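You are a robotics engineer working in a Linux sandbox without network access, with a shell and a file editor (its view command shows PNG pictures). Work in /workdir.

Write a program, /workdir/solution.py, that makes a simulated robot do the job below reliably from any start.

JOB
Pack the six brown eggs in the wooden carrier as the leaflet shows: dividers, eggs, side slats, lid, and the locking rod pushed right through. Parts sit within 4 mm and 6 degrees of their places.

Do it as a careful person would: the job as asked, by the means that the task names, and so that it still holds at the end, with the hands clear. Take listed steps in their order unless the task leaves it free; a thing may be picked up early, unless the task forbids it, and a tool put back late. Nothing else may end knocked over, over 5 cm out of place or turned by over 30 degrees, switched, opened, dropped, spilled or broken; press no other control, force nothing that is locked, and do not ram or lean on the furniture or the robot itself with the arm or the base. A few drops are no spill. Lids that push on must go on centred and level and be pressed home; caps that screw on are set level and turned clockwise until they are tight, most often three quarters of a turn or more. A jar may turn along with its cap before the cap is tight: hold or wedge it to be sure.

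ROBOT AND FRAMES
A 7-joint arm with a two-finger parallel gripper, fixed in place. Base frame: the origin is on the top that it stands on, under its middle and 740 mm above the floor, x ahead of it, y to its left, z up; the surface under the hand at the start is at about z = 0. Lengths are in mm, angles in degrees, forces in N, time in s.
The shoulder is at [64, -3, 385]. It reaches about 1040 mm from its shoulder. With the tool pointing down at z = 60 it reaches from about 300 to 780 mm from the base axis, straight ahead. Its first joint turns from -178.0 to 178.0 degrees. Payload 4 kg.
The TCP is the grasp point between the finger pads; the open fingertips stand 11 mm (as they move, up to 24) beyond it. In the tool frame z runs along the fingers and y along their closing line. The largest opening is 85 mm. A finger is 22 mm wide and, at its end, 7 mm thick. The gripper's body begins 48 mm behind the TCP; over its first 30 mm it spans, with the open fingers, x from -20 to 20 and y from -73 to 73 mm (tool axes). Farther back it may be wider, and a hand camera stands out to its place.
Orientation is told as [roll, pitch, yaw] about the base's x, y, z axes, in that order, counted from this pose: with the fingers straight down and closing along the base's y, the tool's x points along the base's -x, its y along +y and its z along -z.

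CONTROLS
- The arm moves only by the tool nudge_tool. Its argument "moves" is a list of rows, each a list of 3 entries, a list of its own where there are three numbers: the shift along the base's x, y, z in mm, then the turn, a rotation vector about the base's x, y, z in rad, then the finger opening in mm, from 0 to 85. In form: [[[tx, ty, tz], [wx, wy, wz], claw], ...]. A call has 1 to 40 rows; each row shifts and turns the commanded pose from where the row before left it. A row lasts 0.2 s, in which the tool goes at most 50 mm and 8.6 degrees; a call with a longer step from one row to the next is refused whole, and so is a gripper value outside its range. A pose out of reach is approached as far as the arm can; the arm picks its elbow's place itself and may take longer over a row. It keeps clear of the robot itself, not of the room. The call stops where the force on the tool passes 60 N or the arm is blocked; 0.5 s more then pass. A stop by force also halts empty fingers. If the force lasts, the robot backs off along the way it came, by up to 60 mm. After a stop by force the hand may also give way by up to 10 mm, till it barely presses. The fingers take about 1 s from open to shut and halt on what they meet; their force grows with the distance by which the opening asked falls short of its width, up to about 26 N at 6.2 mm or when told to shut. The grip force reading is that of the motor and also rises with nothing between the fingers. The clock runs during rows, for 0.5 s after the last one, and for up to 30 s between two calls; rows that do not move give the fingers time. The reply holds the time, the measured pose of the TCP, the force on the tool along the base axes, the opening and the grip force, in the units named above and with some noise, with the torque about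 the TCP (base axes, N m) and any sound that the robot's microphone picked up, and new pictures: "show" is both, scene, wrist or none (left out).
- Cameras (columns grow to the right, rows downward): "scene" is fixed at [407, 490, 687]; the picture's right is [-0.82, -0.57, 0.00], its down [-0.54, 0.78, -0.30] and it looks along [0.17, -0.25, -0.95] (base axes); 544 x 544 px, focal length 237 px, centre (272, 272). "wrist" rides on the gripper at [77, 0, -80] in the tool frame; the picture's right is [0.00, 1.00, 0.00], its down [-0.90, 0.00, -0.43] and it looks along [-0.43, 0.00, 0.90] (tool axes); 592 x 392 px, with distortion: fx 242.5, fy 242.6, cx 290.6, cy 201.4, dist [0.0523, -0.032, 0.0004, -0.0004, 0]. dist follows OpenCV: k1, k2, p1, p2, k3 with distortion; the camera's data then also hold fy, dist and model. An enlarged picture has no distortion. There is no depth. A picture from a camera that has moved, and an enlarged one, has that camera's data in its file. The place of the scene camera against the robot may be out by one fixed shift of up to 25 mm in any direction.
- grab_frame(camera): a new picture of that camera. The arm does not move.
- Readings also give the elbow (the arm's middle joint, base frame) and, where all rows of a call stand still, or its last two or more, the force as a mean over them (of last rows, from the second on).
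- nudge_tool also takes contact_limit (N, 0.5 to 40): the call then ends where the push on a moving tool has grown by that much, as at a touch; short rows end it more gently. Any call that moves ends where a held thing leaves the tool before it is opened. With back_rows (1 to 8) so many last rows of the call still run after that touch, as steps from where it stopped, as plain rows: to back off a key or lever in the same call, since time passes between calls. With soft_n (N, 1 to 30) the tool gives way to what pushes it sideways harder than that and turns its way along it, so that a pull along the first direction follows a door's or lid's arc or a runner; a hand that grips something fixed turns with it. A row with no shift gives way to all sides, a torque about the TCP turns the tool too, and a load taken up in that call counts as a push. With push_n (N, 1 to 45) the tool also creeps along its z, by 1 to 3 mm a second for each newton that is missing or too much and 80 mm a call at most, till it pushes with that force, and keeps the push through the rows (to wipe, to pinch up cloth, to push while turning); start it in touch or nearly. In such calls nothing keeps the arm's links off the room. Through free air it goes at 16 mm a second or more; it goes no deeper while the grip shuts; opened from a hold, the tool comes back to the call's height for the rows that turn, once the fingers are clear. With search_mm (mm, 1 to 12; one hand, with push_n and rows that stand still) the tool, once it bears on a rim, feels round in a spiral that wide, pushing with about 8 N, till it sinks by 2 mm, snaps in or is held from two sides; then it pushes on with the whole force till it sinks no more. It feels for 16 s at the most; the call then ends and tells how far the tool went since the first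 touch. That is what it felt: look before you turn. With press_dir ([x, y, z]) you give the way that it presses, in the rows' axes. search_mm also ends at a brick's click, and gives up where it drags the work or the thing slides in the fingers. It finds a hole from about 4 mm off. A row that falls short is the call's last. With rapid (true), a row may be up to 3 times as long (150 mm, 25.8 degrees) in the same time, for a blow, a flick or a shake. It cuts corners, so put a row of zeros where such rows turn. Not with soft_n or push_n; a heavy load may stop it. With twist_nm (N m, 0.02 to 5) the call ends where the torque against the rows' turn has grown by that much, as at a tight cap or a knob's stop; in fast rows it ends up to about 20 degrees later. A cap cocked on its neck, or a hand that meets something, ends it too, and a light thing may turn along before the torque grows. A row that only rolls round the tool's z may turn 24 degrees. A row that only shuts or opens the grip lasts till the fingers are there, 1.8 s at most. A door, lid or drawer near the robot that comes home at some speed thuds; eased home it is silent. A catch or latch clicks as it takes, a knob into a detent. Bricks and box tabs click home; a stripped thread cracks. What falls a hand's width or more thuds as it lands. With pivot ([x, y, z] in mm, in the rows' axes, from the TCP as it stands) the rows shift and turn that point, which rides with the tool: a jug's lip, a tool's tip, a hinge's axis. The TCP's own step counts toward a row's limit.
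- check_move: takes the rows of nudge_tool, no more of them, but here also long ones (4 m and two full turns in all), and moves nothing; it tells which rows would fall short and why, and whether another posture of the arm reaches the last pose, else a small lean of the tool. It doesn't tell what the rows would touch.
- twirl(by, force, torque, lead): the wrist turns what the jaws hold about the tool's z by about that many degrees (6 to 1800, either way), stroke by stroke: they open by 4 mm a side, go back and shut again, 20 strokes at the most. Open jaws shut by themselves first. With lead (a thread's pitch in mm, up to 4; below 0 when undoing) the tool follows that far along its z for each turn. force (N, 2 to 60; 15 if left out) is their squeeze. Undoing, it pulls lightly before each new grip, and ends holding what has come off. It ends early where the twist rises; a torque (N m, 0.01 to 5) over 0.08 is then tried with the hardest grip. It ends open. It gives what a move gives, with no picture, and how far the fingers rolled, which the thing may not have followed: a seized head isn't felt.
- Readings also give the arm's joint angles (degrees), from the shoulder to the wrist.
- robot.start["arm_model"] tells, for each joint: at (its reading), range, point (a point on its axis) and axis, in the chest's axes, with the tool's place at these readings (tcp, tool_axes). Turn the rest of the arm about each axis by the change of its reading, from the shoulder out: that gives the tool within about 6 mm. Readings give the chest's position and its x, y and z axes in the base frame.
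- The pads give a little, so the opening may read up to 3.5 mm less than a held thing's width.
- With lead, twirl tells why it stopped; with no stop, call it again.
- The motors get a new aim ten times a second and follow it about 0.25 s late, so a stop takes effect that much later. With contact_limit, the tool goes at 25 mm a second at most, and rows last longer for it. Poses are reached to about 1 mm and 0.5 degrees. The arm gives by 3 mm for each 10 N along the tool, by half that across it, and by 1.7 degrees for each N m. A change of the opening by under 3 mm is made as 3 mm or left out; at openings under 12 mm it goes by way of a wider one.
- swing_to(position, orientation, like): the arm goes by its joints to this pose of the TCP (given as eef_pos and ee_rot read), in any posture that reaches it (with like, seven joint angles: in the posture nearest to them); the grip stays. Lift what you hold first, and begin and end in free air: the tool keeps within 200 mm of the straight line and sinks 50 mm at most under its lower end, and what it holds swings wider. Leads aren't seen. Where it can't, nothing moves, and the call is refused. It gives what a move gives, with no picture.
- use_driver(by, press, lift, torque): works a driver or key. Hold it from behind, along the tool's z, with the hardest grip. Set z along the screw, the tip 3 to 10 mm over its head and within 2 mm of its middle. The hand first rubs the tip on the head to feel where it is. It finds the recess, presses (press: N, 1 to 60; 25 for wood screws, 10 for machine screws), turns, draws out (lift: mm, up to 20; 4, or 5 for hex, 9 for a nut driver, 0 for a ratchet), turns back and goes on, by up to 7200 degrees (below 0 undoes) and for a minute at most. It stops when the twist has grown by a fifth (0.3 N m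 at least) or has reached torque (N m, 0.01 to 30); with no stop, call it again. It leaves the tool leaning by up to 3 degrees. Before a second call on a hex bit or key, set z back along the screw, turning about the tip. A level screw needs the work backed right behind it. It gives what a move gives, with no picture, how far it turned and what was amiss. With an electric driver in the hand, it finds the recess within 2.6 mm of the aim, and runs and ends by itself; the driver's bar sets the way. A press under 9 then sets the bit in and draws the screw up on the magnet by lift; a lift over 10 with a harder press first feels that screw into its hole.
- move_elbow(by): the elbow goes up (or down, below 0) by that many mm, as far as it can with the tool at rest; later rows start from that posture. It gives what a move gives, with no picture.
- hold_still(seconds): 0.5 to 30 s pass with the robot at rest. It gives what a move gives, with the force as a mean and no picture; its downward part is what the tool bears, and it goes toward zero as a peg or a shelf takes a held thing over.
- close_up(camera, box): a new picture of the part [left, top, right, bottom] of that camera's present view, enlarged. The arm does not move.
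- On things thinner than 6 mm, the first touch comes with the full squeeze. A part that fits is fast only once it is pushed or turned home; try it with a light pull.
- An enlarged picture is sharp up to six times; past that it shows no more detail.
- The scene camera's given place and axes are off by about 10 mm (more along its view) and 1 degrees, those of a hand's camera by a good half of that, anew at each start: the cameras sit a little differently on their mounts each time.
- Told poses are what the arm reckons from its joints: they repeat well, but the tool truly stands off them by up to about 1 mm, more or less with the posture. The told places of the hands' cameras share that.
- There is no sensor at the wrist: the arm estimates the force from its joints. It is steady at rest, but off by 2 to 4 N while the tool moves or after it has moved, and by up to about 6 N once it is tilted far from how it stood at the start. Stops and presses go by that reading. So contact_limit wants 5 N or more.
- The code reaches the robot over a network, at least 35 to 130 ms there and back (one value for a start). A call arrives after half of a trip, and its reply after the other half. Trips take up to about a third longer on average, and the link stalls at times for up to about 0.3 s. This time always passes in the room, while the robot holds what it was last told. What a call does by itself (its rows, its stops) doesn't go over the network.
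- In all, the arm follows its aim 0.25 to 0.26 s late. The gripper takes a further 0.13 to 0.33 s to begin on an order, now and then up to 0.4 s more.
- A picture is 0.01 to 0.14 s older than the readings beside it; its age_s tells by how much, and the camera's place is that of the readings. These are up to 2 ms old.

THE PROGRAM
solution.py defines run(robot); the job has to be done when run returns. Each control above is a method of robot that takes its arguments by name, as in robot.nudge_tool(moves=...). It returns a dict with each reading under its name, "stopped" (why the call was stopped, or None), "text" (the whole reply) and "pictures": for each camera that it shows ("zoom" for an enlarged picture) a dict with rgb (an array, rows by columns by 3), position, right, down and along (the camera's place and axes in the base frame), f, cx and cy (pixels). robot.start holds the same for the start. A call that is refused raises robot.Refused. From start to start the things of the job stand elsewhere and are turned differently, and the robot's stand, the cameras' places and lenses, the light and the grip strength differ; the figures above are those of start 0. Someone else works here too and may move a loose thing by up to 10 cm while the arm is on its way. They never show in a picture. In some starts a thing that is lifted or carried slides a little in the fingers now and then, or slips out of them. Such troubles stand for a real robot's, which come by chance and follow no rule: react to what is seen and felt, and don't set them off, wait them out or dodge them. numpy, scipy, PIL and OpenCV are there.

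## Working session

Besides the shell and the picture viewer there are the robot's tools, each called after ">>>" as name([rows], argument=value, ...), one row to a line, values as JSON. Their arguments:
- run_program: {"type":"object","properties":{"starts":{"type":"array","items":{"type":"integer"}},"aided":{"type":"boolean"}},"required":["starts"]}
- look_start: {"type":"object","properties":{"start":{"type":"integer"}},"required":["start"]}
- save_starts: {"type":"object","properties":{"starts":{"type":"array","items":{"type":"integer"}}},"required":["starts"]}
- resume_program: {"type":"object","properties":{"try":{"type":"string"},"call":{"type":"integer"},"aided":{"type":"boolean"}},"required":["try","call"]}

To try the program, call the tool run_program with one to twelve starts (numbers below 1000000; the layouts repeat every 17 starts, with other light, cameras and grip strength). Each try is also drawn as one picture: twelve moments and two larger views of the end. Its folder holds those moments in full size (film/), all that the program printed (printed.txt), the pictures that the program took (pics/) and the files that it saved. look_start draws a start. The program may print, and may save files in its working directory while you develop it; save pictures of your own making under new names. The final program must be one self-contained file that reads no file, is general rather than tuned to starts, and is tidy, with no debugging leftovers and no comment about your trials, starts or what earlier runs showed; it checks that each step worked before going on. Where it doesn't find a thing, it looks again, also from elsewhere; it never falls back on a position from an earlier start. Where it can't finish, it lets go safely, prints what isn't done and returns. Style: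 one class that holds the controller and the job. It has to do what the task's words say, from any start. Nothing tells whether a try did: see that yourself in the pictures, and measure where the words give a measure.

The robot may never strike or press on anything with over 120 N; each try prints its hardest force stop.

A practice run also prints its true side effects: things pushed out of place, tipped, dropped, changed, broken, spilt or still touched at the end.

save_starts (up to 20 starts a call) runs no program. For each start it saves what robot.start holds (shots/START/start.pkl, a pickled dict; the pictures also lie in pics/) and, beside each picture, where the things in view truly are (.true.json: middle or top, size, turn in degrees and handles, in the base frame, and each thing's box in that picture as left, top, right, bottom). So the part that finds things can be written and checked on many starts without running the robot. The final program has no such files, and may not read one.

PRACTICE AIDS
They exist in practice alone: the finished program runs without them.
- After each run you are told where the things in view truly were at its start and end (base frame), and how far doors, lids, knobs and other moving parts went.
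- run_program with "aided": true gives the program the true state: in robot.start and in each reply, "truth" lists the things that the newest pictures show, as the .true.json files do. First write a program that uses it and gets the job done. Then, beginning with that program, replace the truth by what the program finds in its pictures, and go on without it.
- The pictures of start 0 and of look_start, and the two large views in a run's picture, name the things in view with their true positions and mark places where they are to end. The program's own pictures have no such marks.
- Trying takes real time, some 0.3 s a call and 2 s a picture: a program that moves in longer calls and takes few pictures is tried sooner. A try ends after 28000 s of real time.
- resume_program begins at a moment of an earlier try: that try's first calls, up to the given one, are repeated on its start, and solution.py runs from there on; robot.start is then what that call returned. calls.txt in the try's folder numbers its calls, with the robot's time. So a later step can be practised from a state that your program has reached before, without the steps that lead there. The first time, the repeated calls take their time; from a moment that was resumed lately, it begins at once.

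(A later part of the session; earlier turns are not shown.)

```bash
cd /workdir && sed -n 1,340p src/5_job.py
```

```text
    # ---------------------------------------------------------------- handling

    def refine(self, thing, shots, spread, span, least=0.45):
        """Fits a thing to the pictures and keeps the result if enough of its edges were found."""
        pose, support = self.fit(thing, shots, spread, span)
        if support >= least:
            thing.pose = pose
        return support >= least

    def set_carrier(self, pose):
        self.carrier.pose = pose
        for thing in self.things:
            if thing.seat is not None:
                thing.pose = pose @ thing.seat

    def see_carrier(self, shots, play=4):
        seen = self.refine(self.carrier, shots, (play, play, 0.3, 0.03, 0.03, play / 5), 1.5 * play)
        self.set_carrier(self.pose((*self.carrier.pose[:2, 3], 0), self.yaw_of(self.carrier.pose)))
        return seen

    def study_carrier(self):
        """Finds the carrier, with its x pointing away from the robot, and calibrates both cameras on it."""
        sides = [(-45, 330, 5, 0), (-135, 260, -5, 0), (-90, 240, 15, 120), (-90, 240, 15, -120),
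                 (45, 260, 0, 0), (0, 200, 15, 0)]
        last_seen = []
        for attempt in range(5):
            self.carrier = self.find("carrier", last_seen)
            bearing = self.bearing_of(self.carrier.pose[:3, 3])
            yaw = bearing + self.wrap(self.yaw_of(self.carrier.pose) - bearing, 180)
            self.set_carrier(self.pose((*self.carrier.pose[:2, 3], 0), yaw))
            if self.calibrate([self.look_at(self.carrier, yaw + turn, *view) for turn, *view in sides]):
                self.travel(self.from_arm_coordinates((bearing - 25 * attempt, 300, 340, bearing, 0, 0)))
                if self.calibrate_scene() and self.see_carrier([self.look_at(self.carrier, yaw, 250)], 1):
                    return
            last_seen = [self.middle_of(self.carrier)]
            self.forget([self.carrier])
            self.uncalibrate()
        raise RuntimeError("the cameras could not be calibrated on the carrier")

    def find_carrier(self):
        """Finds the carrier again after it has been moved; by its lid, once that is on."""
        packed = [self.carrier] + [thing for thing in self.things if thing.seat is not None]
        mark = next((thing for thing in packed if thing.kind == "lid"), self.carrier)
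        self.forget(packed)
        try:
            found = self.find(mark.kind, [self.middle_of(mark)])
        finally:
            self.things += packed
        self.forget([found])
        yaw = self.yaw_of(self.carrier.pose)
        yaw += self.wrap(self.yaw_of(found.pose) - yaw, 180)
        self.set_carrier(self.pose((*found.pose[:2, 3], 0), yaw))

    def resting_spread(self, part, play):
        """The spread for a part that may have been pushed about on what it rests on."""
        upright = np.abs(part.pose[2, :3]) > 0.7
        return (*np.where(upright, 0.5, play), *np.where(upright, play / 2, 0.1))

    def approach(self, part, grasp, opening, spread=None):
        """Comes near a part in two stages, measuring it at each. grasp is the tool's pose in the part's frame."""
        self.grip(opening)
        for above, go in ((100, self.travel), (20, self.reach)):
            tool = self.backed(part.pose @ grasp, 30)
            go(self.within_reach(self.raised(tool, above)))
            if not self.refine(part, [self.shoot(self.corners_of(part))], spread or self.resting_spread(part, 4), 2 + above / 16):
                raise RuntimeError("it is no longer where it was")

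    def take(self, part, tool, thickness):
        """Comes down on a part from just above it and grips it."""
        opening = self.claw
        self.settle(self.backed(tool, 22), [(0, 0, 42)], (1, 0.4, 0.8))
        self.move(self.backed(self.command, -22), 8, contact_limit=10)
        if np.linalg.norm((self.tool - tool)[:3, 3]) > 3.5:
            raise RuntimeError("the fingers met something on their way to it")
        if part.kind == "egg" or self.lean_of(part.pose) > 45:
            self.settle(tool, [(0, 0, 20)], (0.8, 0.3, 0.5))
        shallow = self.apply(self.inv(tool), self.middle_of(part))[2] > self.tip_length(thickness)
        if part.kind in PLATES and thickness > 20 and shallow:
            self.feel_ground(part)
        if part.kind == "egg":
            self.grip(thickness - 6)
            self.grip_gently()
        else:
            self.grip(max(0.0, thickness - 9))
        if not max(2.0, thickness - 4.5) < self.width < 1.15 * thickness + 2:
            self.grip(opening)
            raise RuntimeError("the fingers missed it")
        part.in_hand, part.origin, self.held = self.inv(self.tool) @ part.pose, part.pose, part
        self.square_held()

    def feel_ground(self, plate):
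        """Lowers the fingertips to the ground beside a flat plate, which also tells how high the plate lies."""
        if not self.move(self.backed(self.command, -9), 0.6, contact_limit=6):
            self.move(self.backed(self.command, 0.3))
            tips = self.apply(self.tool, (0, 0, self.tip_length(self.width)))
            plate.pose = self.raised(plate.pose, tips[2] + 2 - self.middle_of(plate)[2])

    def holding(self):
        return self.held is not None and self.width > self.claw + 1.5

    def square_held(self):
        """The pads centre what they hold, and lay its faces along their own."""
        part = self.held
        if part.kind != "egg":
            across = part.in_hand[:3, np.abs(part.in_hand[1, :3]).argmax()]
            part.in_hand = self.turned(part.in_hand, self.turn_between(across, (0, np.sign(across[1]), 0)), (0, 0, 15))
        part.in_hand[1, 3] -= self.apply(part.in_hand, self.shapes[part.kind].middle)[1]

    def lift(self, by):
        self.reach(self.raised(self.command, by), 8)

    def let_go(self, opening):
        if self.held:
            self.held.pose = self.tool @ self.held.in_hand
        self.held = None
        self.grip(opening)
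        self.move(self.backed(self.command, 40), 10)

    def farthest_shift(self, part, pose):
        corners = self.shapes[part.kind].corners
        return np.linalg.norm(self.apply(pose, corners) - self.apply(part.pose, corners), axis=1).max()

    def edge_on(self, tool):
        """Whether the scene camera lies in the plane of the finger pads, and so cannot see a plate slide."""
        ray = tool[:3, 3] - self.views["scene"]["position"]
        return self.held.kind in PLATES and abs(ray @ tool[:3, 1]) < 0.22 * np.linalg.norm(ray)

    def see_held(self, zoom):
        """Measures the carrier and the held part anew. Tells whether either has moved."""
        part = self.held
        if part.kind == "egg":
            self.grip_gently()
        if not self.holding():
            raise RuntimeError("it has slipped from the fingers")
        self.square_held()
        shots = [self.shoot(self.apply(self.tool @ part.in_hand, zoom)),
                 self.shoot(self.corners_of(self.carrier), "scene" if part.kind == "rod" else "wrist"),
                 self.scene_shot(part)]
        if not self.see_carrier(shots):
            self.find_carrier()
            return True
        before = part.pose
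        if not self.edge_on(self.tool):
            across = np.abs(part.in_hand[1, :3]) > 0.7
            spread = (3, 1, 3, 8, 8, 0.01) if part.kind == "egg" else (*np.where(across, 0.3, 12), *np.where(across, 10, 0.05))
            unmoved = self.fit(part, shots, (0.5, 0.5, 0.5, 0.2, 0.2, 0.2), 1.6)[1]
            pose, support = self.fit(part, shots, spread, 1.3 * max(spread[:3]))
            if max(support, unmoved) < 0.4:
                raise RuntimeError("it is not to be seen in the hand")
            if part.kind in ("egg", "rod") or self.farthest_shift(part, pose) > 2.5 and support > unmoved:
                part.pose = pose
        if part.kind in PLATES:
            self.refine(part, shots[:2], (4, 0.3, 0.05, 0.02, 0.02, 0.02), 5, 0.3)
        elif part.kind == "lid":
            self.refine(part, shots[:2], (1, 1, 0.5, 0.5, 0.5, 0.3), 3, 0.3)
        part.in_hand = self.inv(self.tool) @ part.pose
        return self.farthest_shift(part, before) > (5 if part.kind == "egg" else 2.5)

    def over(self, seat, by=0.0):
        """The tool pose that holds the part so far above a seat in the carrier."""
        return self.raised(self.carrier.pose @ seat @ self.inv(self.held.in_hand), by)

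    def bring(self, seat, by, zoom):
        """Carries the held part to hover above its seat, until it is seen to lie still in the fingers."""
        for _ in range(6):
            if np.linalg.norm((self.over(seat, by) - self.tool)[:3, 3]) > 40 or self.edge_on(self.tool):
                high = self.overhead(self.over(seat), TRAVEL_Z)
                turns = [self.turned(high, (0, 0, turn), high[:3, 3]) for turn in (0, 25, -25, 45, -45)]
                shown = next((tool for tool in turns if self.reachable(tool) and not self.edge_on(tool)), turns[0])
                self.travel(shown)
                if self.see_held(zoom):
                    continue
                if shown is not turns[0]:
                    self.travel(high)
            seated = self.over(seat, 3)
            if not self.reachable(seated) or self.clearance(seated, self.width, self.held) < 0.5:
                raise RuntimeError("it lies too far askew in the fingers")
            self.reach(self.over(seat, by), contact_limit=10)
            if not self.see_held(zoom):
                return
        raise RuntimeError("it keeps sliding in the fingers")

    def is_seated(self, part, seat):
        """Whether a part lies in its seat, either way round."""
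        place = self.carrier.pose @ seat
        if part.kind == "egg":
            return np.linalg.norm((part.pose - place)[:3, 3]) < 3.5 and self.lean_of(part.pose) < 5
        return min(self.farthest_shift(part, place @ self.pose(yaw=turn)) for turn in (0, 180)) < 4

    def check_seated(self, part, seat):
        """Looks whether a part that has been let go lies in its seat."""
        shots = [self.look_at(self.carrier, self.yaw_of(self.tool), 250), self.scene_shot(self.carrier)]
        self.see_carrier(shots)
        part.pose = self.carrier.pose @ seat
        if not self.refine(part, shots, (3, 3, 3, 1, 1, 1), 4) or not self.is_seated(part, seat):
            raise RuntimeError("it is not in its place")

    # ------------------------------------------------------------------ plates

    def plate_grasps(self, plate, seat):
        """The grips on a plate's upper edge that leave room for the hand at its seat, the best first."""
        tilt, offset = PLATES[plate.kind]
        half, _, height = self.shapes[plate.kind].high
        options = sorted(product(range(-21, 31, 3), range(-54, 55, 6)), key=lambda o: abs(o[0] - 1) + abs(o[1]) * 2)
        grasps = [self.backed(self.hand((offset + shift, 0, height - 17), 0, tilt + lean), self.tip_length(4))
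                  for lean, shift in options if abs(offset + shift) < half - 12]
        return [grasp for grasp in grasps if self.free(self.carrier.pose @ seat @ grasp, 5, plate)]

    def plate_hold(self, plate, pose, grasps):
        """The first of the grips that can be had on a plate at that pose, with the pose turned to suit it; else None."""
        holds = ((pose @ self.pose(yaw=turn), grasp) for grasp in grasps for turn in (0, 180))
        return next((hold for hold in holds if pose[2, 2] > -0.1 and self.free(hold[0] @ hold[1], 24, plate, 1.5)), None)

    def fallen_plate_grips(self, plate, pose):
        """The grips, each with its width, for which there is room on a fallen plate at that pose."""
        shape = self.shapes[plate.kind]
        places = [along for along in (0, 15, -15, 30, -30, 45, -45, 70, -70) if abs(along) < shape.high[0] - 9]
        for depth, along, roll, heading in product((7, -1), places, (90, -90, 180, 0), (0, 180)):
            width = shape.high[2] if roll % 180 else 4.5
            tips = self.pose(shape.middle, roll=roll) @ self.hand((along, 0, -depth), heading)
            grasp = self.backed(tips, self.tip_length(width))
            if (pose @ grasp)[2, 2] < -0.5 and self.free(pose @ grasp, width + 7, plate, 1):
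                yield grasp, width

    def laid_flat(self, plate, shift):
        """How a plate would lie, flat on what is under it, after that shift."""
        shape = self.shapes[plate.kind]
        pose = self.pose(self.middle_of(plate) + shift, self.yaw_of(plate.pose), 0, 90) @ self.pose(-shape.middle)
        pose = self.raised(pose, 12)
        while pose[2, 3] > 3 and self.gap(self.apply(pose, shape.body), plate) > 2.5:
            pose = self.raised(pose, -1)
        return pose

    def drag(self, plate):
        """Draws a fallen plate to where there is room to grip it, with the fingertips pressing lightly on it."""
        shape, yaw = self.shapes[plate.kind], self.yaw_of(plate.pose)
        above = self.apply(self.raised(plate.pose, 6), shape.body)
        shifts = [length * self.pose(yaw=yaw + turn)[:3, 0] for length in (12, 25, 38, 55) for turn in range(0, 360, 45)]
        shifts = [each for each in shifts if all(self.gap(above + k * each / 8, plate) > -0.5 for k in range(2, 9))]
        useful = (each for each in shifts if any(self.fallen_plate_grips(plate, self.laid_flat(plate, each))))
        for shift in chain(useful, reversed(shifts)):
            for tilt, along, turn in product((0, -15, 15, -30), (0, 15, -15, 30, -30), (90, -90, 0, 180)):
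                tips = self.hand(self.apply(plate.pose, shape.middle + (along, 0, 0)), yaw + turn, tilt)
                tool = self.raised(self.backed(tips, self.tip_length(20)), 4 + abs(tilt) / 5)
                if all(self.free(self.pose(share * shift) @ tool, 20, plate, 0) for share in (0, 0.5, 1)):
                    self.grip(20)
                    self.travel(self.raised(tool, 30))
                    self.move(self.raised(tool, -4), 2, contact_limit=6)
                    self.move(self.pose(shift * (1 + 4 / np.linalg.norm(shift))) @ self.command, 1.5, push_n=7)
                    self.move(self.raised(self.command, 40))
                    return

    def lay_on_post(self, plate, grasps):
        """Lays a fallen plate on top of a post of the carrier, where the fingers can get at its faces."""
        middle = self.shapes[plate.kind].middle
        if abs(plate.pose[2, 2]) < 0.2:
            level = self.pose(middle, roll=np.degrees(np.arctan(plate.pose[2, 2] / plate.pose[2, 1])))
            plate.pose = plate.pose @ level @ self.pose(-middle)
        side = self.bearing_of(self.carrier.pose[:3, 3]) - self.yaw_of(self.carrier.pose)
        rests = [self.pose((x, 0, POST_Z + 2.2), side + turn, 0, 90) @ self.pose(-middle)
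                 for turn in (-25, -10, -40, 5, -55) for x in (90, -90)]
        seats = [rest @ self.pose(yaw=turn) for rest in rests
                 if self.plate_hold(plate, self.carrier.pose @ rest, grasps) for turn in (0, 180)]
        plan = next(((grasp, width, seat) for grasp, width in self.fallen_plate_grips(plate, plate.pose)
                     for seat in seats if self.free(self.carrier.pose @ seat @ grasp, width + 7, plate, 0)), None)
        if plan is None:
            self.drag(plate)
            raise RuntimeError("it lay where the fingers could not get at it")
        grasp, width, seat = plan
        self.approach(plate, grasp, width + 7)
        self.take(plate, plate.pose @ grasp, width)
        self.lift(40)
        self.bring(seat, 10, self.shapes[plate.kind].corners)
        self.settle(self.over(seat, 3), [self.apply(plate.in_hand, middle)], (0.7, 0.7, 0.7))
        self.move(self.raised(self.command, -4), 1, contact_limit=8)
        self.let_go(width + 7)
        plate.pose = self.carrier.pose @ seat
        shot = self.look_at(plate, self.yaw_of(self.tool), 220)
        if not self.refine(plate, [shot], self.resting_spread(plate, 6), 8):
            raise RuntimeError("it did not stay on the post")

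    def place_plate(self, plate, seat):
        half, _, height = self.shapes[plate.kind].high
        if plate.kind == "slat" and self.lean_of(plate.pose) > 90:
            plate.pose = plate.pose @ self.pose((0, 0, height), roll=180)
        grasps = self.plate_grasps(plate, seat)
        hold = self.plate_hold(plate, plate.pose, grasps)
        if hold is None:
            self.lay_on_post(plate, grasps)
            hold = self.plate_hold(plate, plate.pose, grasps)
        if hold is None:
            raise RuntimeError("it is out of reach")
        plate.pose, grasp = hold
        self.approach(plate, grasp, 24)
        self.take(plate, plate.pose @ grasp, 4.5)
        self.reach(self.pose(25 * plate.pose[2, 2] * plate.pose[:3, 2] + (0, 0, 15)) @ self.command, 8)
        zoom = [(25, 0, height), (half + 8, 0, height), (half + 8, 0, -10)]
        mouth = (END_WALL_Z if plate.kind == "slat" else CELL_WALL_Z) - seat[2, 3]
        for attempt in range(4):
            self.bring(seat, mouth + 8, zoom)
            if plate.kind == "slat":
                entered = self.enter_slat(seat, 0.4 + 0.45 * attempt) and not self.see_held(zoom)
                bottom = self.over(seat, -1)
            else:
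                self.settle(self.over(seat, mouth + 2), self.apply(plate.in_hand, [(-half, 0, 0), (half, 0, 0)]), (0.4, 0.3, 1))
                entered, bottom = True, self.raised(self.command, -mouth - 3.5)
            if entered:
                self.move(bottom, 3, contact_limit=10)
                if self.tool[2, 3] < self.over(seat, 5)[2, 3]:
                    self.let_go(14)
                    return self.check_seated(plate, seat)
            self.lift(max(0, self.over(seat, mouth + 18)[2, 3] - self.command[2, 3]))
        raise RuntimeError("it does not go into its slots")

    def enter_slat(self, seat, sweep):
        """Eases the slat's square ends into their grooves: first the end that the camera sees, then the other."""
        def entering(depth, along, across, turn):
            end = self.pose((90 + along, across, END_WALL_Z - CELL_WALL_Z - depth), turn, 2)
            return self.over(seat @ end @ self.pose((-90, 0, 0)))

        start = entering(-2, -1.5, 0, 0)
        self.settle(start, self.apply(self.held.in_hand, [(-90, 0, 0), (90, 0, 0)]), (0.6, 0.4, 1))
        way = [entering(k / 7 - 1, -1.5, sweep * np.sin(k * np.pi / 4), 0) for k in range(37)]
        way += [entering(4.5 + k / 8, 0.5 + 0.7 * sweep * np.sin(k * np.pi / 11), 0, 0.8 * sweep * np.sin(k * np.pi / 5))
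                for k in range(51)]
        return self.send(way + self.line(way[-1], entering(13, 0, 0, 0), 1), contact_limit=14)

    # -------------------------------------------------------------------- eggs

    def egg_grasp(self, egg, heading, tilt, roll=0.0):
        """The tool pose for a grip above the egg's waist, so that the fingertips stay over the walls of its cell."""
        height = 7.6 + 7 * np.sin(np.radians(abs(tilt))) + 18 * np.sin(np.radians(abs(roll)))
        tool = self.hand(self.apply(egg.pose, (0, 0, height)), heading, tilt, roll)
        return tool @ self.pose((tilt / 6, 0, -self.tip_length(41)))

    def upright_egg(self, egg, heading):
        """Sets the egg's x, which is free, to face that heading."""
        level = self.pose(egg.pose[:3, 3], heading)
        egg.pose = self.turned(level, self.turn_between((0, 0, 1), egg.pose[:3, 2]), level[:3, 3])
```

```bash
cd /workdir && sed -n 340,680p src/5_job.py
```

```text
    def place_egg(self, egg, seat):
        cell = (self.carrier.pose @ seat)[:3, 3]
        if np.linalg.norm(egg.pose[:3, 3] - cell) > 8 or self.lean_of(egg.pose) > 25:
            self.fetch_egg(egg, seat)
        for attempt in range(8):
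            if not self.held:
                self.regrip_egg(egg)
            self.seat_egg(seat)
            released = egg.pose
            seen = self.refine(egg, [self.shoot(self.corners_of(egg)), self.scene_shot(egg)], (3, 3, 1, 12, 12, 0.01), 5)
            if not seen or self.lean_of(egg.pose) > 25:
                raise RuntimeError("it did not stay upright in its cell")
            # An egg that is let go beside the middle of its cup rolls there: the next is aimed that way.
            rolled = (egg.pose - released)[:3, 2] @ self.carrier.pose[:3, :2]
            self.egg_trim = np.clip(self.egg_trim + 6 * np.clip(rolled, -0.06, 0.06), -1, 1)
            if self.lean_of(egg.pose) < 2.2 + attempt / 3:
                return
        if not self.is_seated(egg, seat):
            raise RuntimeError("it keeps leaning in its cell")

    def on_board(self, egg):
        return self.lean_of(egg.pose) < 10 and abs(egg.pose[2, 3] - RESTS["egg"][0][0]) < 3.5 and not self.in_carrier(egg)

    def study_egg(self, egg):
        """Looks closely at an egg from two sides, which also tells its point from its blunt end."""
        shots = [self.look_at(egg, self.bearing_of(egg.pose[:3, 3]), 220, 20, aside) for aside in (-90, 90)]
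        fits = []
        for egg.pose in (egg.pose, self.upended("egg", egg.pose)):
            for span in (10, 4):
                egg.pose, support = self.fit(egg, shots, (6, 6, 6, 25, 25, 0.01), span)
            fits.append((support + 0.03 * egg.pose[2, 2], egg.pose))
        support, egg.pose = max(fits, key=lambda each: each[0])
        if support < 0.45:
            raise RuntimeError("it has rolled away")

    def fetch_egg(self, egg, seat):
        if not self.on_board(egg):
            self.study_egg(egg)
        for _ in range(4):
            if not self.on_board(egg):
                self.stand_egg(egg)
                self.study_egg(egg)
        bearing = self.bearing_of(egg.pose[:3, 3])
        self.upright_egg(egg, bearing)
        tilt = next((t for t in range(0, 45, 2) if self.reachable(self.raised(self.egg_grasp(egg, bearing, t), 30))), None)
        if tilt is None or not self.on_board(egg):
            raise RuntimeError("it does not stand within reach")
        self.approach(egg, self.inv(egg.pose) @ self.egg_grasp(egg, bearing, tilt), 56, (4, 4, 0.3, 0.01, 0.01, 0.01))
        self.take(egg, self.egg_grasp(egg, bearing, tilt), 37.5)
        side = np.sign((self.inv(self.carrier.pose) @ egg.pose)[1, 3])
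        self.carry_low(self.over(self.pose((max(seat[0, 3], 0), 105 * side, EGG_SEAT_Z))))
        self.see_held(self.shapes["egg"].corners)
        self.carry_low(self.over_cup(seat))
        self.reach(self.raised(self.over_cup(seat), 40), 8, contact_limit=10)
        self.see_held(self.shapes["egg"].corners)

    def carry_low(self, target):
        """Carries the held egg to above the target, gently and no higher than it takes to clear all things."""
        egg = self.held
        shell = self.apply(egg.in_hand, self.shapes["egg"].edges[:, :3])
        for height in np.linspace(135, TRAVEL_Z + 5, 6):
            start, end = self.overhead(self.command, height), self.overhead(target, height)
            if all(min(self.gap(self.apply(tool, shell), egg), self.clearance(tool, self.width, egg)) > 3
                   for tool in self.line(start, end, 8)):
                break
        self.reach(start, 8)
        self.reach(end, 12)

    def fallen_egg_grasp(self, egg):
        """A grip on a fallen egg, if there is room round its waist and from its point; with its width and the opening."""
        def cost(grip):
            tool, short = grip
            _, across, along = egg.pose[:3, 2] @ tool[:3, :3]
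            return along + 2 * abs(across) + short / 20 + 0.5 * tool[2, 2]

        grips = [(self.backed(self.hand(egg.pose[:3, 3], heading, tilt), self.tip_length(41) + short), short)
                 for heading, tilt, short in product(range(0, 360, 10), range(-20, 41, 10), (-5, 3, 8, 12.5))]
        for tool, short in sorted(grips, key=cost):
            width = 2 * np.sqrt(np.interp((egg.pose[:3, 2] @ tool[:3, 1]) ** 2, (0, 1), (EGG_RADIUS ** 2, EGG_HALF ** 2)))
            if self.free(tool, width + 8, egg):
                return self.inv(egg.pose) @ tool, width * min(1, 1.09 - 0.017 * short), width + 8
        raise RuntimeError("it lies where the fingers cannot get at it")

    def stand_egg(self, egg):
        """Takes a fallen egg, and stands it as upright as it can in a free cup of the egg board."""
        board = self.find("board")
        grasp, thickness, opening = self.fallen_egg_grasp(egg)
        self.approach(egg, grasp, opening, (3, 3, 3, 3, 3, 0.01))
        self.take(egg, egg.pose @ grasp, thickness)
        self.lift(70)
        shots = [self.shoot(self.apply(self.tool @ egg.in_hand, self.shapes["egg"].corners)), self.scene_shot(egg)]
        self.refine(egg, shots, (4, 4, 4, 15, 15, 0.01), 6)
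        egg.in_hand = self.inv(self.tool) @ egg.pose
        cups = [cup for cup in self.apply(board.pose, PLACES["board"]) if self.gap(cup[None], egg) > 19]
        cups.sort(key=np.linalg.norm)
        for share, turn, cup in product(np.linspace(1, 0, 9), sorted(range(-120, 121, 30), key=abs), cups):
            pose = self.hand((0, 0, 0), self.bearing_of(cup) + turn) @ egg.in_hand
            pose[:3, 3] = cup
            tool = self.turned(pose, share * self.turn_between(pose[:3, 2], (0, 0, 1)), cup) @ self.inv(egg.in_hand)
            if self.free(tool, opening, egg, 3):
                break
        else:
            raise RuntimeError("there is no free cup to stand it in")
        self.travel(self.raised(tool, 35))
        self.move(tool, 5, contact_limit=8)
        self.let_go(opening)

    def regrip_egg(self, egg):
        """Takes a leaning egg up from its cup again, with the hand leaning half as far."""
        heading = self.yaw_of(self.carrier.pose)
        self.upright_egg(egg, heading)
        egg.pose[2, 3] = EGG_SEAT_Z
        roll, pitch, _ = np.clip(self.turn_of(self.pose(yaw=-heading) @ egg.pose) / 2, -7, 7)
        grasps = [self.egg_grasp(egg, heading, -pitch * share, roll * share) for share in (1, 0.5, 0)]
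        self.claw = 49
        self.take(egg, next((tool for tool in grasps if self.clearance(tool, 49, egg) > 0.5), grasps[-1]), 37.5)
        self.lift(8)

    def over_cup(self, seat):
        """The tool pose that sets the held egg in its cup, as upright and as low as the room for the hand allows."""
        upright = self.over(self.pose((*self.egg_trim, -0.5)) @ seat)
        centre, axes = self.apply(upright, self.held.in_hand[:3, 3]), self.carrier.pose[:3, :3]
        back = self.turn_of(self.hand((0, 0, 0), self.yaw_of(self.carrier.pose)) @ self.inv(upright)) @ axes
        shares = np.linspace(0, 1, 6)
        options = [(back * (first, second, 1), rise) for first, second, rise in product(shares, shares, (0, 1, 2, 4, 7, 11))]
        for turn, rise in sorted(options, key=lambda option: np.hypot(*option[0][:2]) + 8 * option[1]):
            tool = self.raised(self.turned(upright, axes @ turn, centre), rise)
            if all(self.clearance(self.raised(tool, by), 45, self.held) > -0.3 for by in (0, 20)):
                return tool
        raise RuntimeError("it lies too deep in the fingers")

    def seat_egg(self, seat):
        for by in (8, 2.5):
            tool = self.over_cup(seat)
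            if not self.move(self.raised(tool, by), 5, contact_limit=9):
                raise RuntimeError("it met something on its way into the cell")
            if by > 5:
                self.see_held(self.shapes["egg"].corners)
        self.settle(self.raised(tool, 2.5), [self.held.in_hand[:3, 3]], (0.3, 0.3, 0.5))
        self.move(self.raised(self.command, -2.5))
        self.let_go(45)

    # ------------------------------------------------------------- lid and rod

    def place_lid(self, lid, seat):
        grips = [(-90, 0, 16)] + [(0, tilt, 69.4) for tilt in range(0, 31, 5)]
        for (heading, tilt, thickness), turn in ((grip, turn) for grip in grips for turn in (0, 180)):
            grasp = self.backed(self.hand((0, 0, 10 + tilt / 5), heading, tilt), self.tip_length(thickness))
            if self.reachable(self.raised(lid.pose @ self.pose(yaw=turn) @ grasp, 30)):
                lid.pose = lid.pose @ self.pose(yaw=turn)
                break
        else:
            raise RuntimeError("it is out of reach")
        opening = min(OPEN, thickness + 20)
        self.approach(lid, grasp, opening)
        self.take(lid, lid.pose @ grasp, thickness)
        self.lift(30)
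        mouth = POST_Z - END_WALL_Z
        for attempt in range(4):
            self.bring(seat, mouth + 8, self.shapes["lid"].corners)
            self.settle(self.over(seat, mouth + 2), self.apply(lid.in_hand, [(-85, 0, 0), (85, 0, 0)]), (0.4, 0.4, 1))
            self.ease_down(mouth + 3, 0.6 * attempt * self.carrier.pose[:3, 0])
            if self.tool[2, 3] < self.over(seat, 4)[2, 3]:
                self.let_go(opening)
                return self.check_seated(lid, seat)
            self.lift(self.over(seat, mouth + 12)[2, 3] - self.command[2, 3])
        raise RuntimeError("it does not go down over the posts")

    def rod_seat(self, tip, pitch=0.0, yaw=0.0):
        """The rod's pose in the carrier with its tip at that x, slanted about the first bore."""
        return self.pose((-90, 0, BORE_Z), yaw, pitch) @ self.pose((tip - 25, 0, 0))

    def unrolled(self, pose):
        return self.pose(pose[:3, 3], self.yaw_of(pose), -np.degrees(np.arcsin(pose[2, 0])))

    def rolled(self, pose, grasp, rod, room):
        """The rod's pose, rolled no farther than it takes for the hand to have reach and room; else None."""
        poses = (self.unrolled(pose) @ self.pose(roll=roll)
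                 for roll in sorted(range(-40, 41, 4), key=lambda angle: abs(angle - 1) * (1 + (angle < 0))))
        return next((each for each in poses if self.free(each @ grasp, 28, rod, room)), None)

    def rod_grasp(self, rod):
        """A grip near the rod's middle for which there is reach and room."""
        for (depth, room), tilt, along in product(((10, 8), (6, 1)), (0, -10), (-10, 5, 20, 35)):
            grasp = self.backed(self.hand((along, 0, 0), 0, tilt), self.tip_length(12) - depth)
            pose = self.rolled(rod.pose, grasp, rod, room)
            if pose is not None:
                rod.pose = pose
                return grasp
        raise RuntimeError("it is out of reach")

    def place_rod(self, rod, seat):
        if rod.pose[2, 3] < BORE_Z - 15:
            self.start_rod(rod)
        for _ in range(5):
            tip = self.see_rod(rod)
            if tip > self.apply(seat, (115, 0, 0))[0] - 1.7:
                return
            self.advance_rod(rod, tip)
        raise RuntimeError("it does not go right through")

    def start_rod(self, rod):
        """Takes the rod by its middle, slides it into the first post and leaves it hanging there."""
        grasp = self.rod_grasp(rod)
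        self.approach(rod, grasp, 28, (4, 3, 3, 0.01, 1, 1))
        self.take(rod, rod.pose @ grasp, 12)
        self.lift(28)
        # The knob may lie under the plate that the robot stands on.
        overlap = self.corners_of(self.stand)[:, 0].max() + 15 - self.corners_of(rod)[:, 0].min()
        self.move(self.pose((max(overlap, 0), 0, 0)) @ self.command, 10, contact_limit=10)
        before = self.rolled(self.carrier.pose @ self.rod_seat(-105), grasp, rod, 3)
        if before is None:
            raise RuntimeError("there is no room for it before the carrier")
        roll = self.inv(self.carrier.pose @ self.rod_seat(-105)) @ before
        zoom = [(20, 0, 0), (140, 0, 20), (140, 0, -20)]
        for _ in range(4):
            self.bring(self.rod_seat(-105) @ roll, 0, zoom)
            self.settle(self.over(self.rod_seat(-99) @ roll), self.apply(rod.in_hand, [(115, 0, 0), (0, 0, 0)]), (2, 0.5, 0.5))
            if self.move(self.over(self.rod_seat(-83) @ roll), 2, contact_limit=9) and not self.see_held(zoom):
                tip = 4 + rod.in_hand[0, 3]
                if self.move(self.over(self.rod_seat(tip) @ roll), 5, contact_limit=10):
                    self.move(self.over(self.rod_seat(tip, -7) @ roll))
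                    return self.let_go(28)
            self.reach(self.over(self.rod_seat(-108) @ roll), 5)
        raise RuntimeError("it does not go into the first post")

    def see_rod(self, rod):
        """Measures the rod in the carrier from the side. Gives the x of its tip."""
        shots = [self.look_at(rod, self.yaw_of(self.carrier.pose) - 90, 230, 20),
                 self.shoot(self.corners_of(self.carrier)), self.scene_shot(rod)]
        if not self.see_carrier(shots, 10):
            raise RuntimeError("the carrier is no longer where it was")
        tip = self.apply(self.inv(self.carrier.pose) @ rod.pose, (115, 0, 0))[0]
        fits = []
        for pitch in (-8, 0):
            rod.pose = self.carrier.pose @ self.rod_seat(tip, pitch)
            fits.append(self.fit(rod, shots, (15, 4, 3, 0.01, 3, 4), 16))
        rod.pose, support = max(fits, key=lambda each: each[1])
        if support < 0.45:
            raise RuntimeError("it is not to be seen in the carrier")
        rod.pose = self.unrolled(rod.pose)
        return self.apply(self.inv(self.carrier.pose) @ rod.pose, (115, 0, 0))[0]

    def advance_rod(self, rod, tip):
        """Takes the rod between the posts, where the camera sees its tip, and feeds it through the second post."""
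        for along in (37, 45, 53, 62, 72, 82, 92, 20):
            tool = self.backed(rod.pose @ self.hand((along, 0, 0), 0), self.tip_length(12) - 7)
            if tip - 115 + along > -68 and self.clearance(tool, 26, rod) > 0.3:
                break
        else:
            raise RuntimeError("there is no room to take it between the posts")
        self.grip(26)
        self.travel(self.backed(tool, 40))
        self.take(rod, tool, 12)
        rod.origin = None
        if tip < 79:
            self.move(self.over(self.rod_seat(tip)), 2, contact_limit=12)
        for _ in range(3 if tip < 88 else 0):
            self.reach(self.over(self.rod_seat(79)), 4, contact_limit=10)
            self.see_held([(along + 20, 0, 0), (135, 0, 20), (135, 0, -20)])
            if np.linalg.norm(self.apply(self.inv(self.carrier.pose) @ rod.pose, (115, 0, 0))[1:] - (0, BORE_Z)) < 1.2:
                break
        self.move(self.over(self.rod_seat(min(110.8, 185 - along))), 2, contact_limit=9)
        self.let_go(26)

    # ----------------------------------------------------------------- the job

    def put_back(self):
        """Sets what is still held down where it was taken from, and draws the open hand back."""
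        part = self.held
        if self.holding() and part.origin is not None:
            tool = part.origin @ self.inv(part.in_hand)
            with suppress(RuntimeError, self.robot.Refused):
                if np.linalg.norm((tool - self.tool)[:3, 3]) > 25:
                    self.travel(self.raised(tool, 90))
                if self.move(self.raised(tool, 10), 5, contact_limit=8):
                    self.ease_down(10, 1.3 * tool[:3, 1])
        self.let_go(self.width + 10 if part else self.claw)

    def pack(self, kind, place, seat):
        """Finds a part and puts it in its seat. After a mishap it looks at everything anew and begins again."""
        last_seen = []
        for _ in range(10):
            part = self.find(kind, last_seen)
            start = self.middle_of(part)
            try:
                if not self.is_seated(part, seat):
                    place(part, seat)
                part.seat = seat
                return
            except (RuntimeError, self.robot.Refused) as trouble:
                print(f"Trouble with the {NAMES[kind]}: {trouble}.")
                if self.held:
                    part.pose = self.tool @ part.in_hand
                places = [self.middle_of(part), start]
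                self.put_back()
                places += [self.middle_of(thing) for thing in [part, *self.loose(kind)]]
                last_seen = [np.array([*point[:2], 30]) for point in places]
                self.look_over(kind)
        raise RuntimeError(f"the {NAMES[kind]} could not be put in its place")

    def look_over(self, kind):
        """Forgets where the loose parts of a kind and their holder were, and checks on the carrier and the rest."""
        self.forget([thing for thing in self.things
                     if thing.seat is None and HOLDERS.get(thing.kind, thing.kind) == HOLDERS.get(kind, kind)])
        yaw = self.yaw_of(self.carrier.pose)
        if not self.see_carrier([self.look_at(self.carrier, yaw, 280), self.scene_shot(self.carrier)], 8):
            with suppress(RuntimeError):
                self.find_carrier()
        # The hand keeps clear of a known thing, and it is not mistaken for a fallen part.
        for other in ("rack", "rod", "lid", "board"):
            if other != kind:
                self.follow_leads(other, self.tiles, RESTS[other][:1])

    def run(self):
        steps = [("long", self.place_plate, self.pose((0, 0, FLOOR_Z)))]
        steps += [("short", self.place_plate, self.pose((x, 0, FLOOR_Z), -90)) for x in (-NOTCH_X, NOTCH_X)]
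        steps += [("egg", self.place_egg, self.pose((*cell, EGG_SEAT_Z))) for cell in CELLS]
        steps += [("slat", self.place_plate, self.pose((0, y, CELL_WALL_Z))) for y in (GROOVE_Y, -GROOVE_Y)]
        steps += [("lid", self.place_lid, self.pose((0, 0, END_WALL_Z))), ("rod", self.place_rod, self.rod_seat(111))]
        try:
            self.move(self.overhead(self.command, SWING_Z))
            self.study_carrier()
            while steps:
                self.pack(*steps[0])
                steps.pop(0)
            print("The carrier is packed and locked.")
        except (RuntimeError, self.robot.Refused) as trouble:
            print(f"Stopped: {trouble}. Not done: {', '.join(NAMES[step[0]] for step in steps)}.")
            self.put_back()
        self.move(self.overhead(self.command, 260))


def run(robot):
    EggPacker(robot).run()
```

```bash
cd /workdir && cat tail.py | head -150 && cat off.py
```

```text
import pickle as _pk, traceback as _tb
np.set_printoptions(suppress=True, precision=2, linewidth=200)
_N = {"carrier": "egg carrier", "long": "long divider", "short": "short divider", "slat": "side slat", "egg": "brown egg", "lid": "carrier lid", "rod": "locking rod"}
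def _six(T): return np.array([*T[:3, 3], *Rotation.from_matrix(T[:3, :3]).as_euler("ZYX", degrees=True)])
def _moved(s, t, T): t.pose = T; return t
def _who(): return [f.name for f in _tb.extract_stack() if f.name not in ("fit", "refine", "_who")][-1]
class _Spy:
    def __init__(s, robot):
        s.r = robot; s.start = robot.start; s.Refused = robot.Refused; s.n = 0; s.truth = robot.start.get("truth") or []; s.seen = set(); s.note(s.truth, False)
    def note(s, truth, show=True):
        for t in truth or []:
            key = (t["name"], *t["centre"], t["tilt"])
            if not any(o[0] == key[0] and np.abs(np.subtract(o[1:], key[1:])).max() < 2 for o in s.seen):
                s.seen.add(key)
                if show: print("   TRUTH", t["name"], [int(c) for c in t["centre"]], t["yaw"], t["tilt"])
    def __getattr__(s, name):
        def call(**k):
            s.n += 1
            try: r = getattr(s.r, name)(**k)
            except s.Refused as e: print("REFUSED", name, str(k)[:200], e); raise
            if "eef_pos" in r:
                extra = {a: b for a, b in r.items() if a not in ("stopped", "text", "time_s", "eef_pos", "ee_rot", "ft_force", "torque", "width", "grasp_force", "joint angles", "elbow", "chest position", "chest axes", "pictures", "truth", "mean force") and "joints allow" not in a}
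                print(f" #{s.n} {name[:5]} t{r['time_s']} p{r['eef_pos']} r{r['ee_rot']} F{r['ft_force']} M{r['torque']} w{r['width']} g{r['grasp_force']} q{[int(a) for a in r['joint angles']]}", r["stopped"] or "", extra or "")
            if r.get("truth") and r.get("pictures"): s.truth = r["truth"]; s.note(s.truth)
            return r
        return call
class Dev(EggPacker):
    shots = []
    def shoot(s, *a, **k):
        sh = super().shoot(*a, **k); sh.id = len(s.shots)
        s.shots.append(dict(vars(sh), smooth={}, rgb=None, fits=[], call=s.robot.n, truth=s.robot.truth, held=s.held and (s.held.kind, s.held.in_hand), fix=dict(s.camera_fix), things=[(t.kind, t.pose.copy()) for t in s.things])); return sh
    def fit(s, thing, shots, spread, span):
        T0 = thing.pose; T, sup = super().fit(thing, shots, spread, span)
        if not getattr(s, "quiet", False):
            print(f"  fit {thing.kind} {[h.id for h in shots]} {_who()} sup {sup:.2f} ev {EggPacker.evidence(s, _moved(s, thing, T), shots) if _who() in ("approach", "check_seated", "see_rod") else 0:.2f}{_moved(s, thing, T0) and ""} d{_six(s.inv(thing.pose) @ T)} -> {_six(T)}", ("hand " + str(_six(np.diag([1, -1, -1, 1]) @ s.inv(s.tool) @ T))) if thing is s.held else "")
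            for h in shots: s.shots[h.id]["fix"] = dict(s.camera_fix); s.shots[h.id]["fits"].append((thing.kind, T, s.visible_edges(thing, T, h)))
        return T, sup
    def settle(s, *a, **k):
        n = s.robot.n; e = super().settle(*a, **k); print("  settle", s.robot.n - n, e.round(2).tolist()); return e
    def _q(name):
        def f(s, *a, **k):
            was = getattr(s, "quiet", False); s.quiet = True
            try: return getattr(EggPacker, name)(s, *a, **k)
            finally: s.quiet = was
        return f
    def calibrate(s, shots):
        s.quiet = True; ok = super().calibrate(shots); s.quiet = False; print("CAL", ok, _six(s.camera_fix["wrist"]), _six(s.carrier.pose)); return ok
    def apparent_carrier(s, shot):
        was = getattr(s, "quiet", False); s.quiet = True; r = super().apparent_carrier(shot); s.quiet = was
        if not was: print("CAL scene", shot.id, round(r[1], 2))
        return r
    def note(s, guesses, shots, spread):
        n = len(s.things); s.quiet = True; s.log = []; super().note(guesses, shots, spread); s.quiet = False
        print("  cand", [h.id for h in shots], *[f"{k}:{sup:.2f}{[int(v) for v in _six(T)]}".replace(" ", "") for sup, k, T in sorted(s.log, key=lambda e: -e[0])[:9]])
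        for t in s.things[n:]:
            print("  noted", t.kind, _six(t.pose))
            for h in shots: s.shots[h.id]["fits"].append((t.kind, t.pose, s.visible_edges(t, t.pose, h)))
    cands = []
    def evidence(s, thing, shots, *a):
        v = super().evidence(thing, shots, *a)
        m = s.middle_of(thing); name = dict(_N, rack="slotted board", board="egg board")[thing.kind]
        d = min([np.linalg.norm(m - t["centre"]) for h in shots for t in s.shots[h.id]["truth"] if t["name"] == name] + [999])
        s.cands.append(dict(kind=thing.kind, pose=thing.pose, shots=[h.id for h in shots], v=v, d=d, things=[(t.kind, t.pose.copy()) for t in s.things]))
        if not s.quiet: print("  evid", thing.kind, round(v, 2)); return v
        if not any(T is thing.pose for _, _, T in s.log): s.log.append((v, thing.kind + "*" * int(d < 3.5), thing.pose))
        if ORACLE: v = 0.6 + v / 3 if d < (3.5 if s.carrier else 15) else 0
        return v
    dropped = {}
    def bring(s, seat, by, zoom):
        kind = s.held.kind; key = (kind, len([t for t in s.things if t.seat is not None]))
        rng = np.random.default_rng(int(abs(s.views["scene"]["position"][0]) * 100) + key[1] + SEED)
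        if key not in s.dropped and rng.random() < DROPS.get(kind, 0):
            s.dropped[key] = 1; u = rng.uniform(0, 1); s.move(s.raised(s.command, u * (TRAVEL_Z - s.command[2, 3])))
            print("DROP", kind, round(u, 2), s.tool[:3, 3], "call", s.robot.n); s.claw = min(85, s.width + 9); s.move(s.raised(s.command, 25), 8); raise RuntimeError("dropped")
        s.dropped[key] = 1
        return super().bring(seat, by, zoom)
    def carry_low(s, target):
        key = ("egg", len([t for t in s.things if t.seat is not None]))
        rng = np.random.default_rng(int(abs(s.views["scene"]["position"][0]) * 100) + key[1] + SEED)
        if key not in s.dropped and rng.random() < DROPS.get("egg", 0):
            s.dropped[key] = 1; u = rng.uniform(0.35, 1.0); L = s.line(s.command, target, 5); super().carry_low(L[int(u * len(L))])
            if LOW: s.move(s.raised(s.command, -75), 5, contact_limit=6); s.move(s.raised(s.command, 3))
            c = s.claw; print("DROP egg", round(u, 2), s.tool[:3, 3], "call", s.robot.n); s.grip(min(85, s.width + 10)); s.move(s.overhead(s.command, 140)); s.grip(c); raise RuntimeError("dropped")
        s.dropped[key] = 1; super().carry_low(target); print("  carried at", s.tool[2, 3])
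    def lay_on_post(s, *a): print("LAY_ON_POST call", s.robot.n); return super().lay_on_post(*a)
    def stand_egg(s, *a): print("STAND_EGG call", s.robot.n); return super().stand_egg(*a)
    def survey(s, turn): print("SURVEY", turn); return super().survey(turn)
    def find(s, kind, last_seen=()): print("FIND", kind, len(last_seen)); return super().find(kind, last_seen)
    def find_carrier(s): print("REFIND carrier"); return super().find_carrier()
    def pack(s, kind, place, seat):
        if kind not in KINDS: return
        try: super().pack(kind, place, seat)
        except RuntimeError as e:
            if not DROPS: raise
            raise
        t = next(t for t in s.things if t.seat is seat); print("RESULT", kind, _six(s.inv(s.carrier.pose @ seat) @ t.pose), "call", s.robot.n)
def run(robot):
    d = Dev(_Spy(robot))
    try: d.run()
    except Exception:
        print("ERROR", _tb.format_exc().replace("\n", " | ")[-330:]); d.robot.grab_frame(camera="scene"); d.shoot()
    _pk.dump(d.cands, open("cands.pkl", "wb")); _pk.dump(robot.start, open("start.pkl", "wb")); _pk.dump(d.shots, open("shots.pkl", "wb")); print(" \n" * 1500)
import pickle,time,numpy as np,glob,sys
from types import SimpleNamespace as NS
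exec(''.join(open(f).read() for f in sorted(glob.glob('src/[0-9]*.py'))))
np.set_printoptions(suppress=True,precision=2,linewidth=200)
six=lambda T:np.array([*T[:3,3],*Rotation.from_matrix(T[:3,:3]).as_euler('ZYX',degrees=True)])
def load(run):
    d=sorted(glob.glob(f'runs/{run}*'))[0];S=pickle.load(open(d+'/shots.pkl','rb'));F=sorted(glob.glob(d+'/pics/*_zoom.png'),key=lambda f:int(f.split('/')[-1].split('_')[0]))[-len(S):]
    S=[NS(**s) for s in S]
    for s,f in zip(S,F): s.rgb=cv2.imread(f)[:,:,::-1].copy();s.smooth={}
    e=EggPacker(NS(start=pickle.load(open((glob.glob(d+'/start.pkl')+['shots/'+d.split('start')[1]+'/start.pkl'])[0],'rb'))));e.camera_fix=dict(S[-1].fix)
    return e,S
def setup(e,s):
    e.things=[NS(kind=k,pose=p) for k,p in s.things];e.carrier=next((t for t in e.things if t.kind=='carrier'),None)
```

```bash
cd /workdir && cat fl2.sh; ./fl2.sh 021_start52 100 176 '.' 220 | head -50
```

```text
#!/bin/bash
# fl2.sh RUN from to [pattern]
awk -v a=$2 -v b=$3 '/^ #/{n=substr($1,2)+0} n>=a && n<=b' runs/$1/printed.txt | grep -E "${4:-.}" | grep -v '^ *$' | sed -E 's/  */ /g; s/ M\[[^]]*\]//; s/ q\[[^]]*\]//; s/ ev 0.00//; s/ t[0-9.]+ / /; s/; the commanded.*//; s/\[ /[/g; s/, /,/g; s/(\.[0-9])[0-9]+/\1/g' | cut -c1-${5:-150}
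 #100 swing p[297.4,-77.3,268.0] r[-0.2,1.7,-174.5] F[-1.4,2.8,-0.6] w85.1 g0.1 
 #102 swing p[309.2,24.4,267.5] r[-0.1,1.7,-174.4] F[-5.1,-0.4,-1.5] w85.1 g0.1 
 #103 swing p[278.3,121.9,268.0] r[0.2,2.1,-174.5] F[-1.7,0.2,-0.4] w85.1 g0.1 
 cand [29,30,31] rod*:0.8[252,21,28,42,0,0] rod:0.4[229,39,27,58,0,0] rod:0.4[259,11,28,35,0,0] rod:0.4[111,-125,27,-129,0,0] rod:0.3[114,35,28,124,0,0] rod:0.3[129,45,27,115,0,0] rod:0.0[269,36,28,-137,0,0] rod:0.0[200,
 noted rod [252.8 21.4 28.4 42.2 0.0 0. ]
 #105 nudge p[278.5,121.6,268.0] r[0.1,2.1,-174.5] F[-1.7,0.2,-0.3] w85.1 g0.0 
 #106 swing p[440.7,207.5,254.4] r[0.0,17.2,-160.3] F[-3.1,2.1,-2.7] w85.1 g0.0 
 #107 swing p[557.8,307.4,243.6] r[-0.1,29.7,-148.2] F[-3.8,1.6,-2.0] w85.1 g0.1 
 #109 swing p[603.8,300.4,248.6] r[0.1,22.5,-148.4] F[-4.5,1.0,-1.4] w85.1 g0.0 
 #110 swing p[644.9,284.8,252.8] r[-0.2,15.5,-148.5] F[-3.1,1.6,-2.1] w85.1 g0.1 
 #111 swing p[681.1,266.3,257.7] r[0.0,10.2,-148.5] F[-2.7,0.6,-1.8] w85.1 g0.0 
 #113 swing p[576.8,435.3,257.1] r[0.2,9.8,-148.5] F[-1.6,-0.5,-1.1] w85.1 g0.0 
 cand [32,33,34] lid*:0.8[628,347,2,44,0,0] lid:0.3[573,293,1,44,0,0] lid:0.2[562,281,1,45,0,0] lid:0.2[679,398,1,45,0,0] lid:0.2[690,409,0,45,0,0] lid:0.2[670,348,0,134,0,0] lid:0.1[627,305,0,134,0,0] lid:0.0[692,282,1,
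 noted lid [628.2 347.3 2.7 44.9 0.0 0.0]
 #115 nudge p[576.7,435.4,257.3] r[0.2,9.8,-148.4] F[-1.7,-0.5,-1.2] w85.1 g0.1 
 #116 swing p[634.9,299.5,246.8] r[-0.1,20.1,-156.3] F[-3.7,-0.3,-2.1] w85.1 g0.1 
 #117 swing p[655.6,167.8,235.7] r[0.1,30.1,-164.2] F[-3.0,0.4,-1.1] w85.1 g0.0 
 #119 swing p[696.9,147.8,241.8] r[-0.3,22.5,-164.4] F[-3.9,0.5,-1.9] w85.1 g0.1 
 #120 swing p[736.8,119.1,246.1] r[0.1,15.1,-164.2] F[-3.3,1.2,-0.7] w85.1 g0.1 
 #121 swing p[762.8,94.9,249.7] r[0.1,9.8,-164.3] F[-3.1,2.1,-0.8] w85.1 g0.0 
 #123 swing p[708.6,286.4,249.9] r[0.1,9.9,-164.3] F[-1.5,0.6,-1.0] w85.1 g0.0 
 cand [35,36,37] board*:0.8[731,189,0,31,0,0] board:0.5[682,159,0,31,0,0] board:0.5[774,215,0,31,0,0] board:0.5[777,217,0,31,0,0] board:0.3[717,134,0,121,0,0] board:0.0[805,69,-1,31,0,0] board:0.0[816,76,-1,31,0,0] board
 noted board [731.0 189.3 0.6 31.4 0.0 -0.0]
 cand [35,36,37] egg*:0.6[815,196,35,31,1,1] egg*:0.5[687,118,36,31,1,0] egg*:0.5[776,260,35,31,0,0] egg*:0.5[751,157,35,31,1,0] egg*:0.5[647,182,36,31,2,0] egg*:0.4[711,221,35,31,1,0]
 noted egg [815.2 196.7 35.8 31.4 1.6 1.1 ]
 noted egg [687.0 118.3 36.2 31.4 1.9 0.8]
 noted egg [776.0 260.7 35.8 31.4 0.9 0.7]
FIND long 4
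 #125 nudge p[708.4,286.5,249.6] r[0.1,9.9,-164.3] F[-1.5,1.3,-0.5] w85.1 g0.0 
 #126 swing p[681.2,159.1,253.5] r[0.0,10.7,-172.1] F[-1.8,-0.1,0.0] w85.1 g0.1 
 #127 swing p[599.4,0.6,259.5] r[-0.3,11.8,175.4] F[-3.4,0.4,-1.1] w85.1 g0.1 
 #128 swing p[483.6,-106.9,265.1] r[-0.1,12.8,163.5] F[-2.6,0.5,0.2] w85.1 g0.1 
 #129 swing p[313.3,-162.7,272.1] r[0.0,14.0,147.3] F[-2.2,2.2,-1.3] w85.1 g0.1 
 #131 swing p[273.3,-256.2,272.6] r[0.1,10.0,147.2] F[-3.8,1.8,-1.3] w85.1 g0.1 
 #133 swing p[343.4,-181.7,272.4] r[0.2,10.1,147.3] F[-3.8,-0.6,-1.2] w85.1 g0.2 
 #134 swing p[381.8,-88.4,272.2] r[0.2,10.1,147.2] F[-3.0,0.1,-1.6] w85.1 g0.1 
 cand [38,39,40] long*:0.9[303,-151,18,52,0,0] long*:0.9[303,-151,18,52,0,0] long*:0.8[303,-151,47,-127,0,-179] long*:0.8[303,-151,47,-127,0,-179] long:0.5[292,-144,12,53,3,36] long:0.4[338,-105,47,-127,0,-179] long:0.4[
 noted long [303.7 -151.3 18.7 52.2 0.0 -0.6]
 #136 nudge p[381.9,-88.3,272.2] r[0.2,10.1,147.2] F[-3.0,0.2,-1.6] w24.3 g0.0 
 #137 swing p[365.6,-130.1,233.8] r[0.1,10.8,-170.3] F[-2.7,0.3,-1.0] w24.3 g0.0 
 #138 swing p[298.2,-157.1,194.5] r[0.6,11.8,-127.9] F[-3.4,-0.5,-0.4] w24.3 g0.2 
 #139 nudge p[297.8,-157.2,182.6] r[0.6,11.7,-127.9] F[-1.9,2.0,-0.3] w24.3 g0.0 
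 fit long [41] approach sup 0.7 ev 0.8 d[0.2 -0.2 -0.0 0.0 0. 0.0] -> [304.0 -151.2 18.6 52.3 0.0 -0.6] 
 #141 nudge p[298.1,-156.7,102.5] r[0.6,11.7,-127.9] F[-3.1,0.4,0.0] w24.3 g0.0 
 fit long [42] approach sup 0.8 ev 0.8 d[-0.1 0.3 -0.0 0.0 0.0 0.0] -> [303.7 -151.1 18.6 52.3 0.0 -0.5] 
 #143 nudge p[298.7,-155.2,74.6] r[0.4,12.2,-127.4] F[-0.7,0.0,-0.1] w24.3 g0.2 
 #144 nudge p[300.1,-155.8,74.7] r[0.4,12.2,-127.4] F[-2.0,1.0,-1.6] w24.3 g0.1 
 settle 2 [[0.8,-0.3,0.0]]
 #145 nudge p[302.2,-152.6,53.0] r[0.4,12.2,-127.4] F[-2.4,0.9,0.1] w24.3 g0.1 
 #146 nudge p[302.7,-152.5,53.0] r[0.4,12.2,-127.4] F[-4.5,0.1,-0.5] w8.8 g34.1 
```

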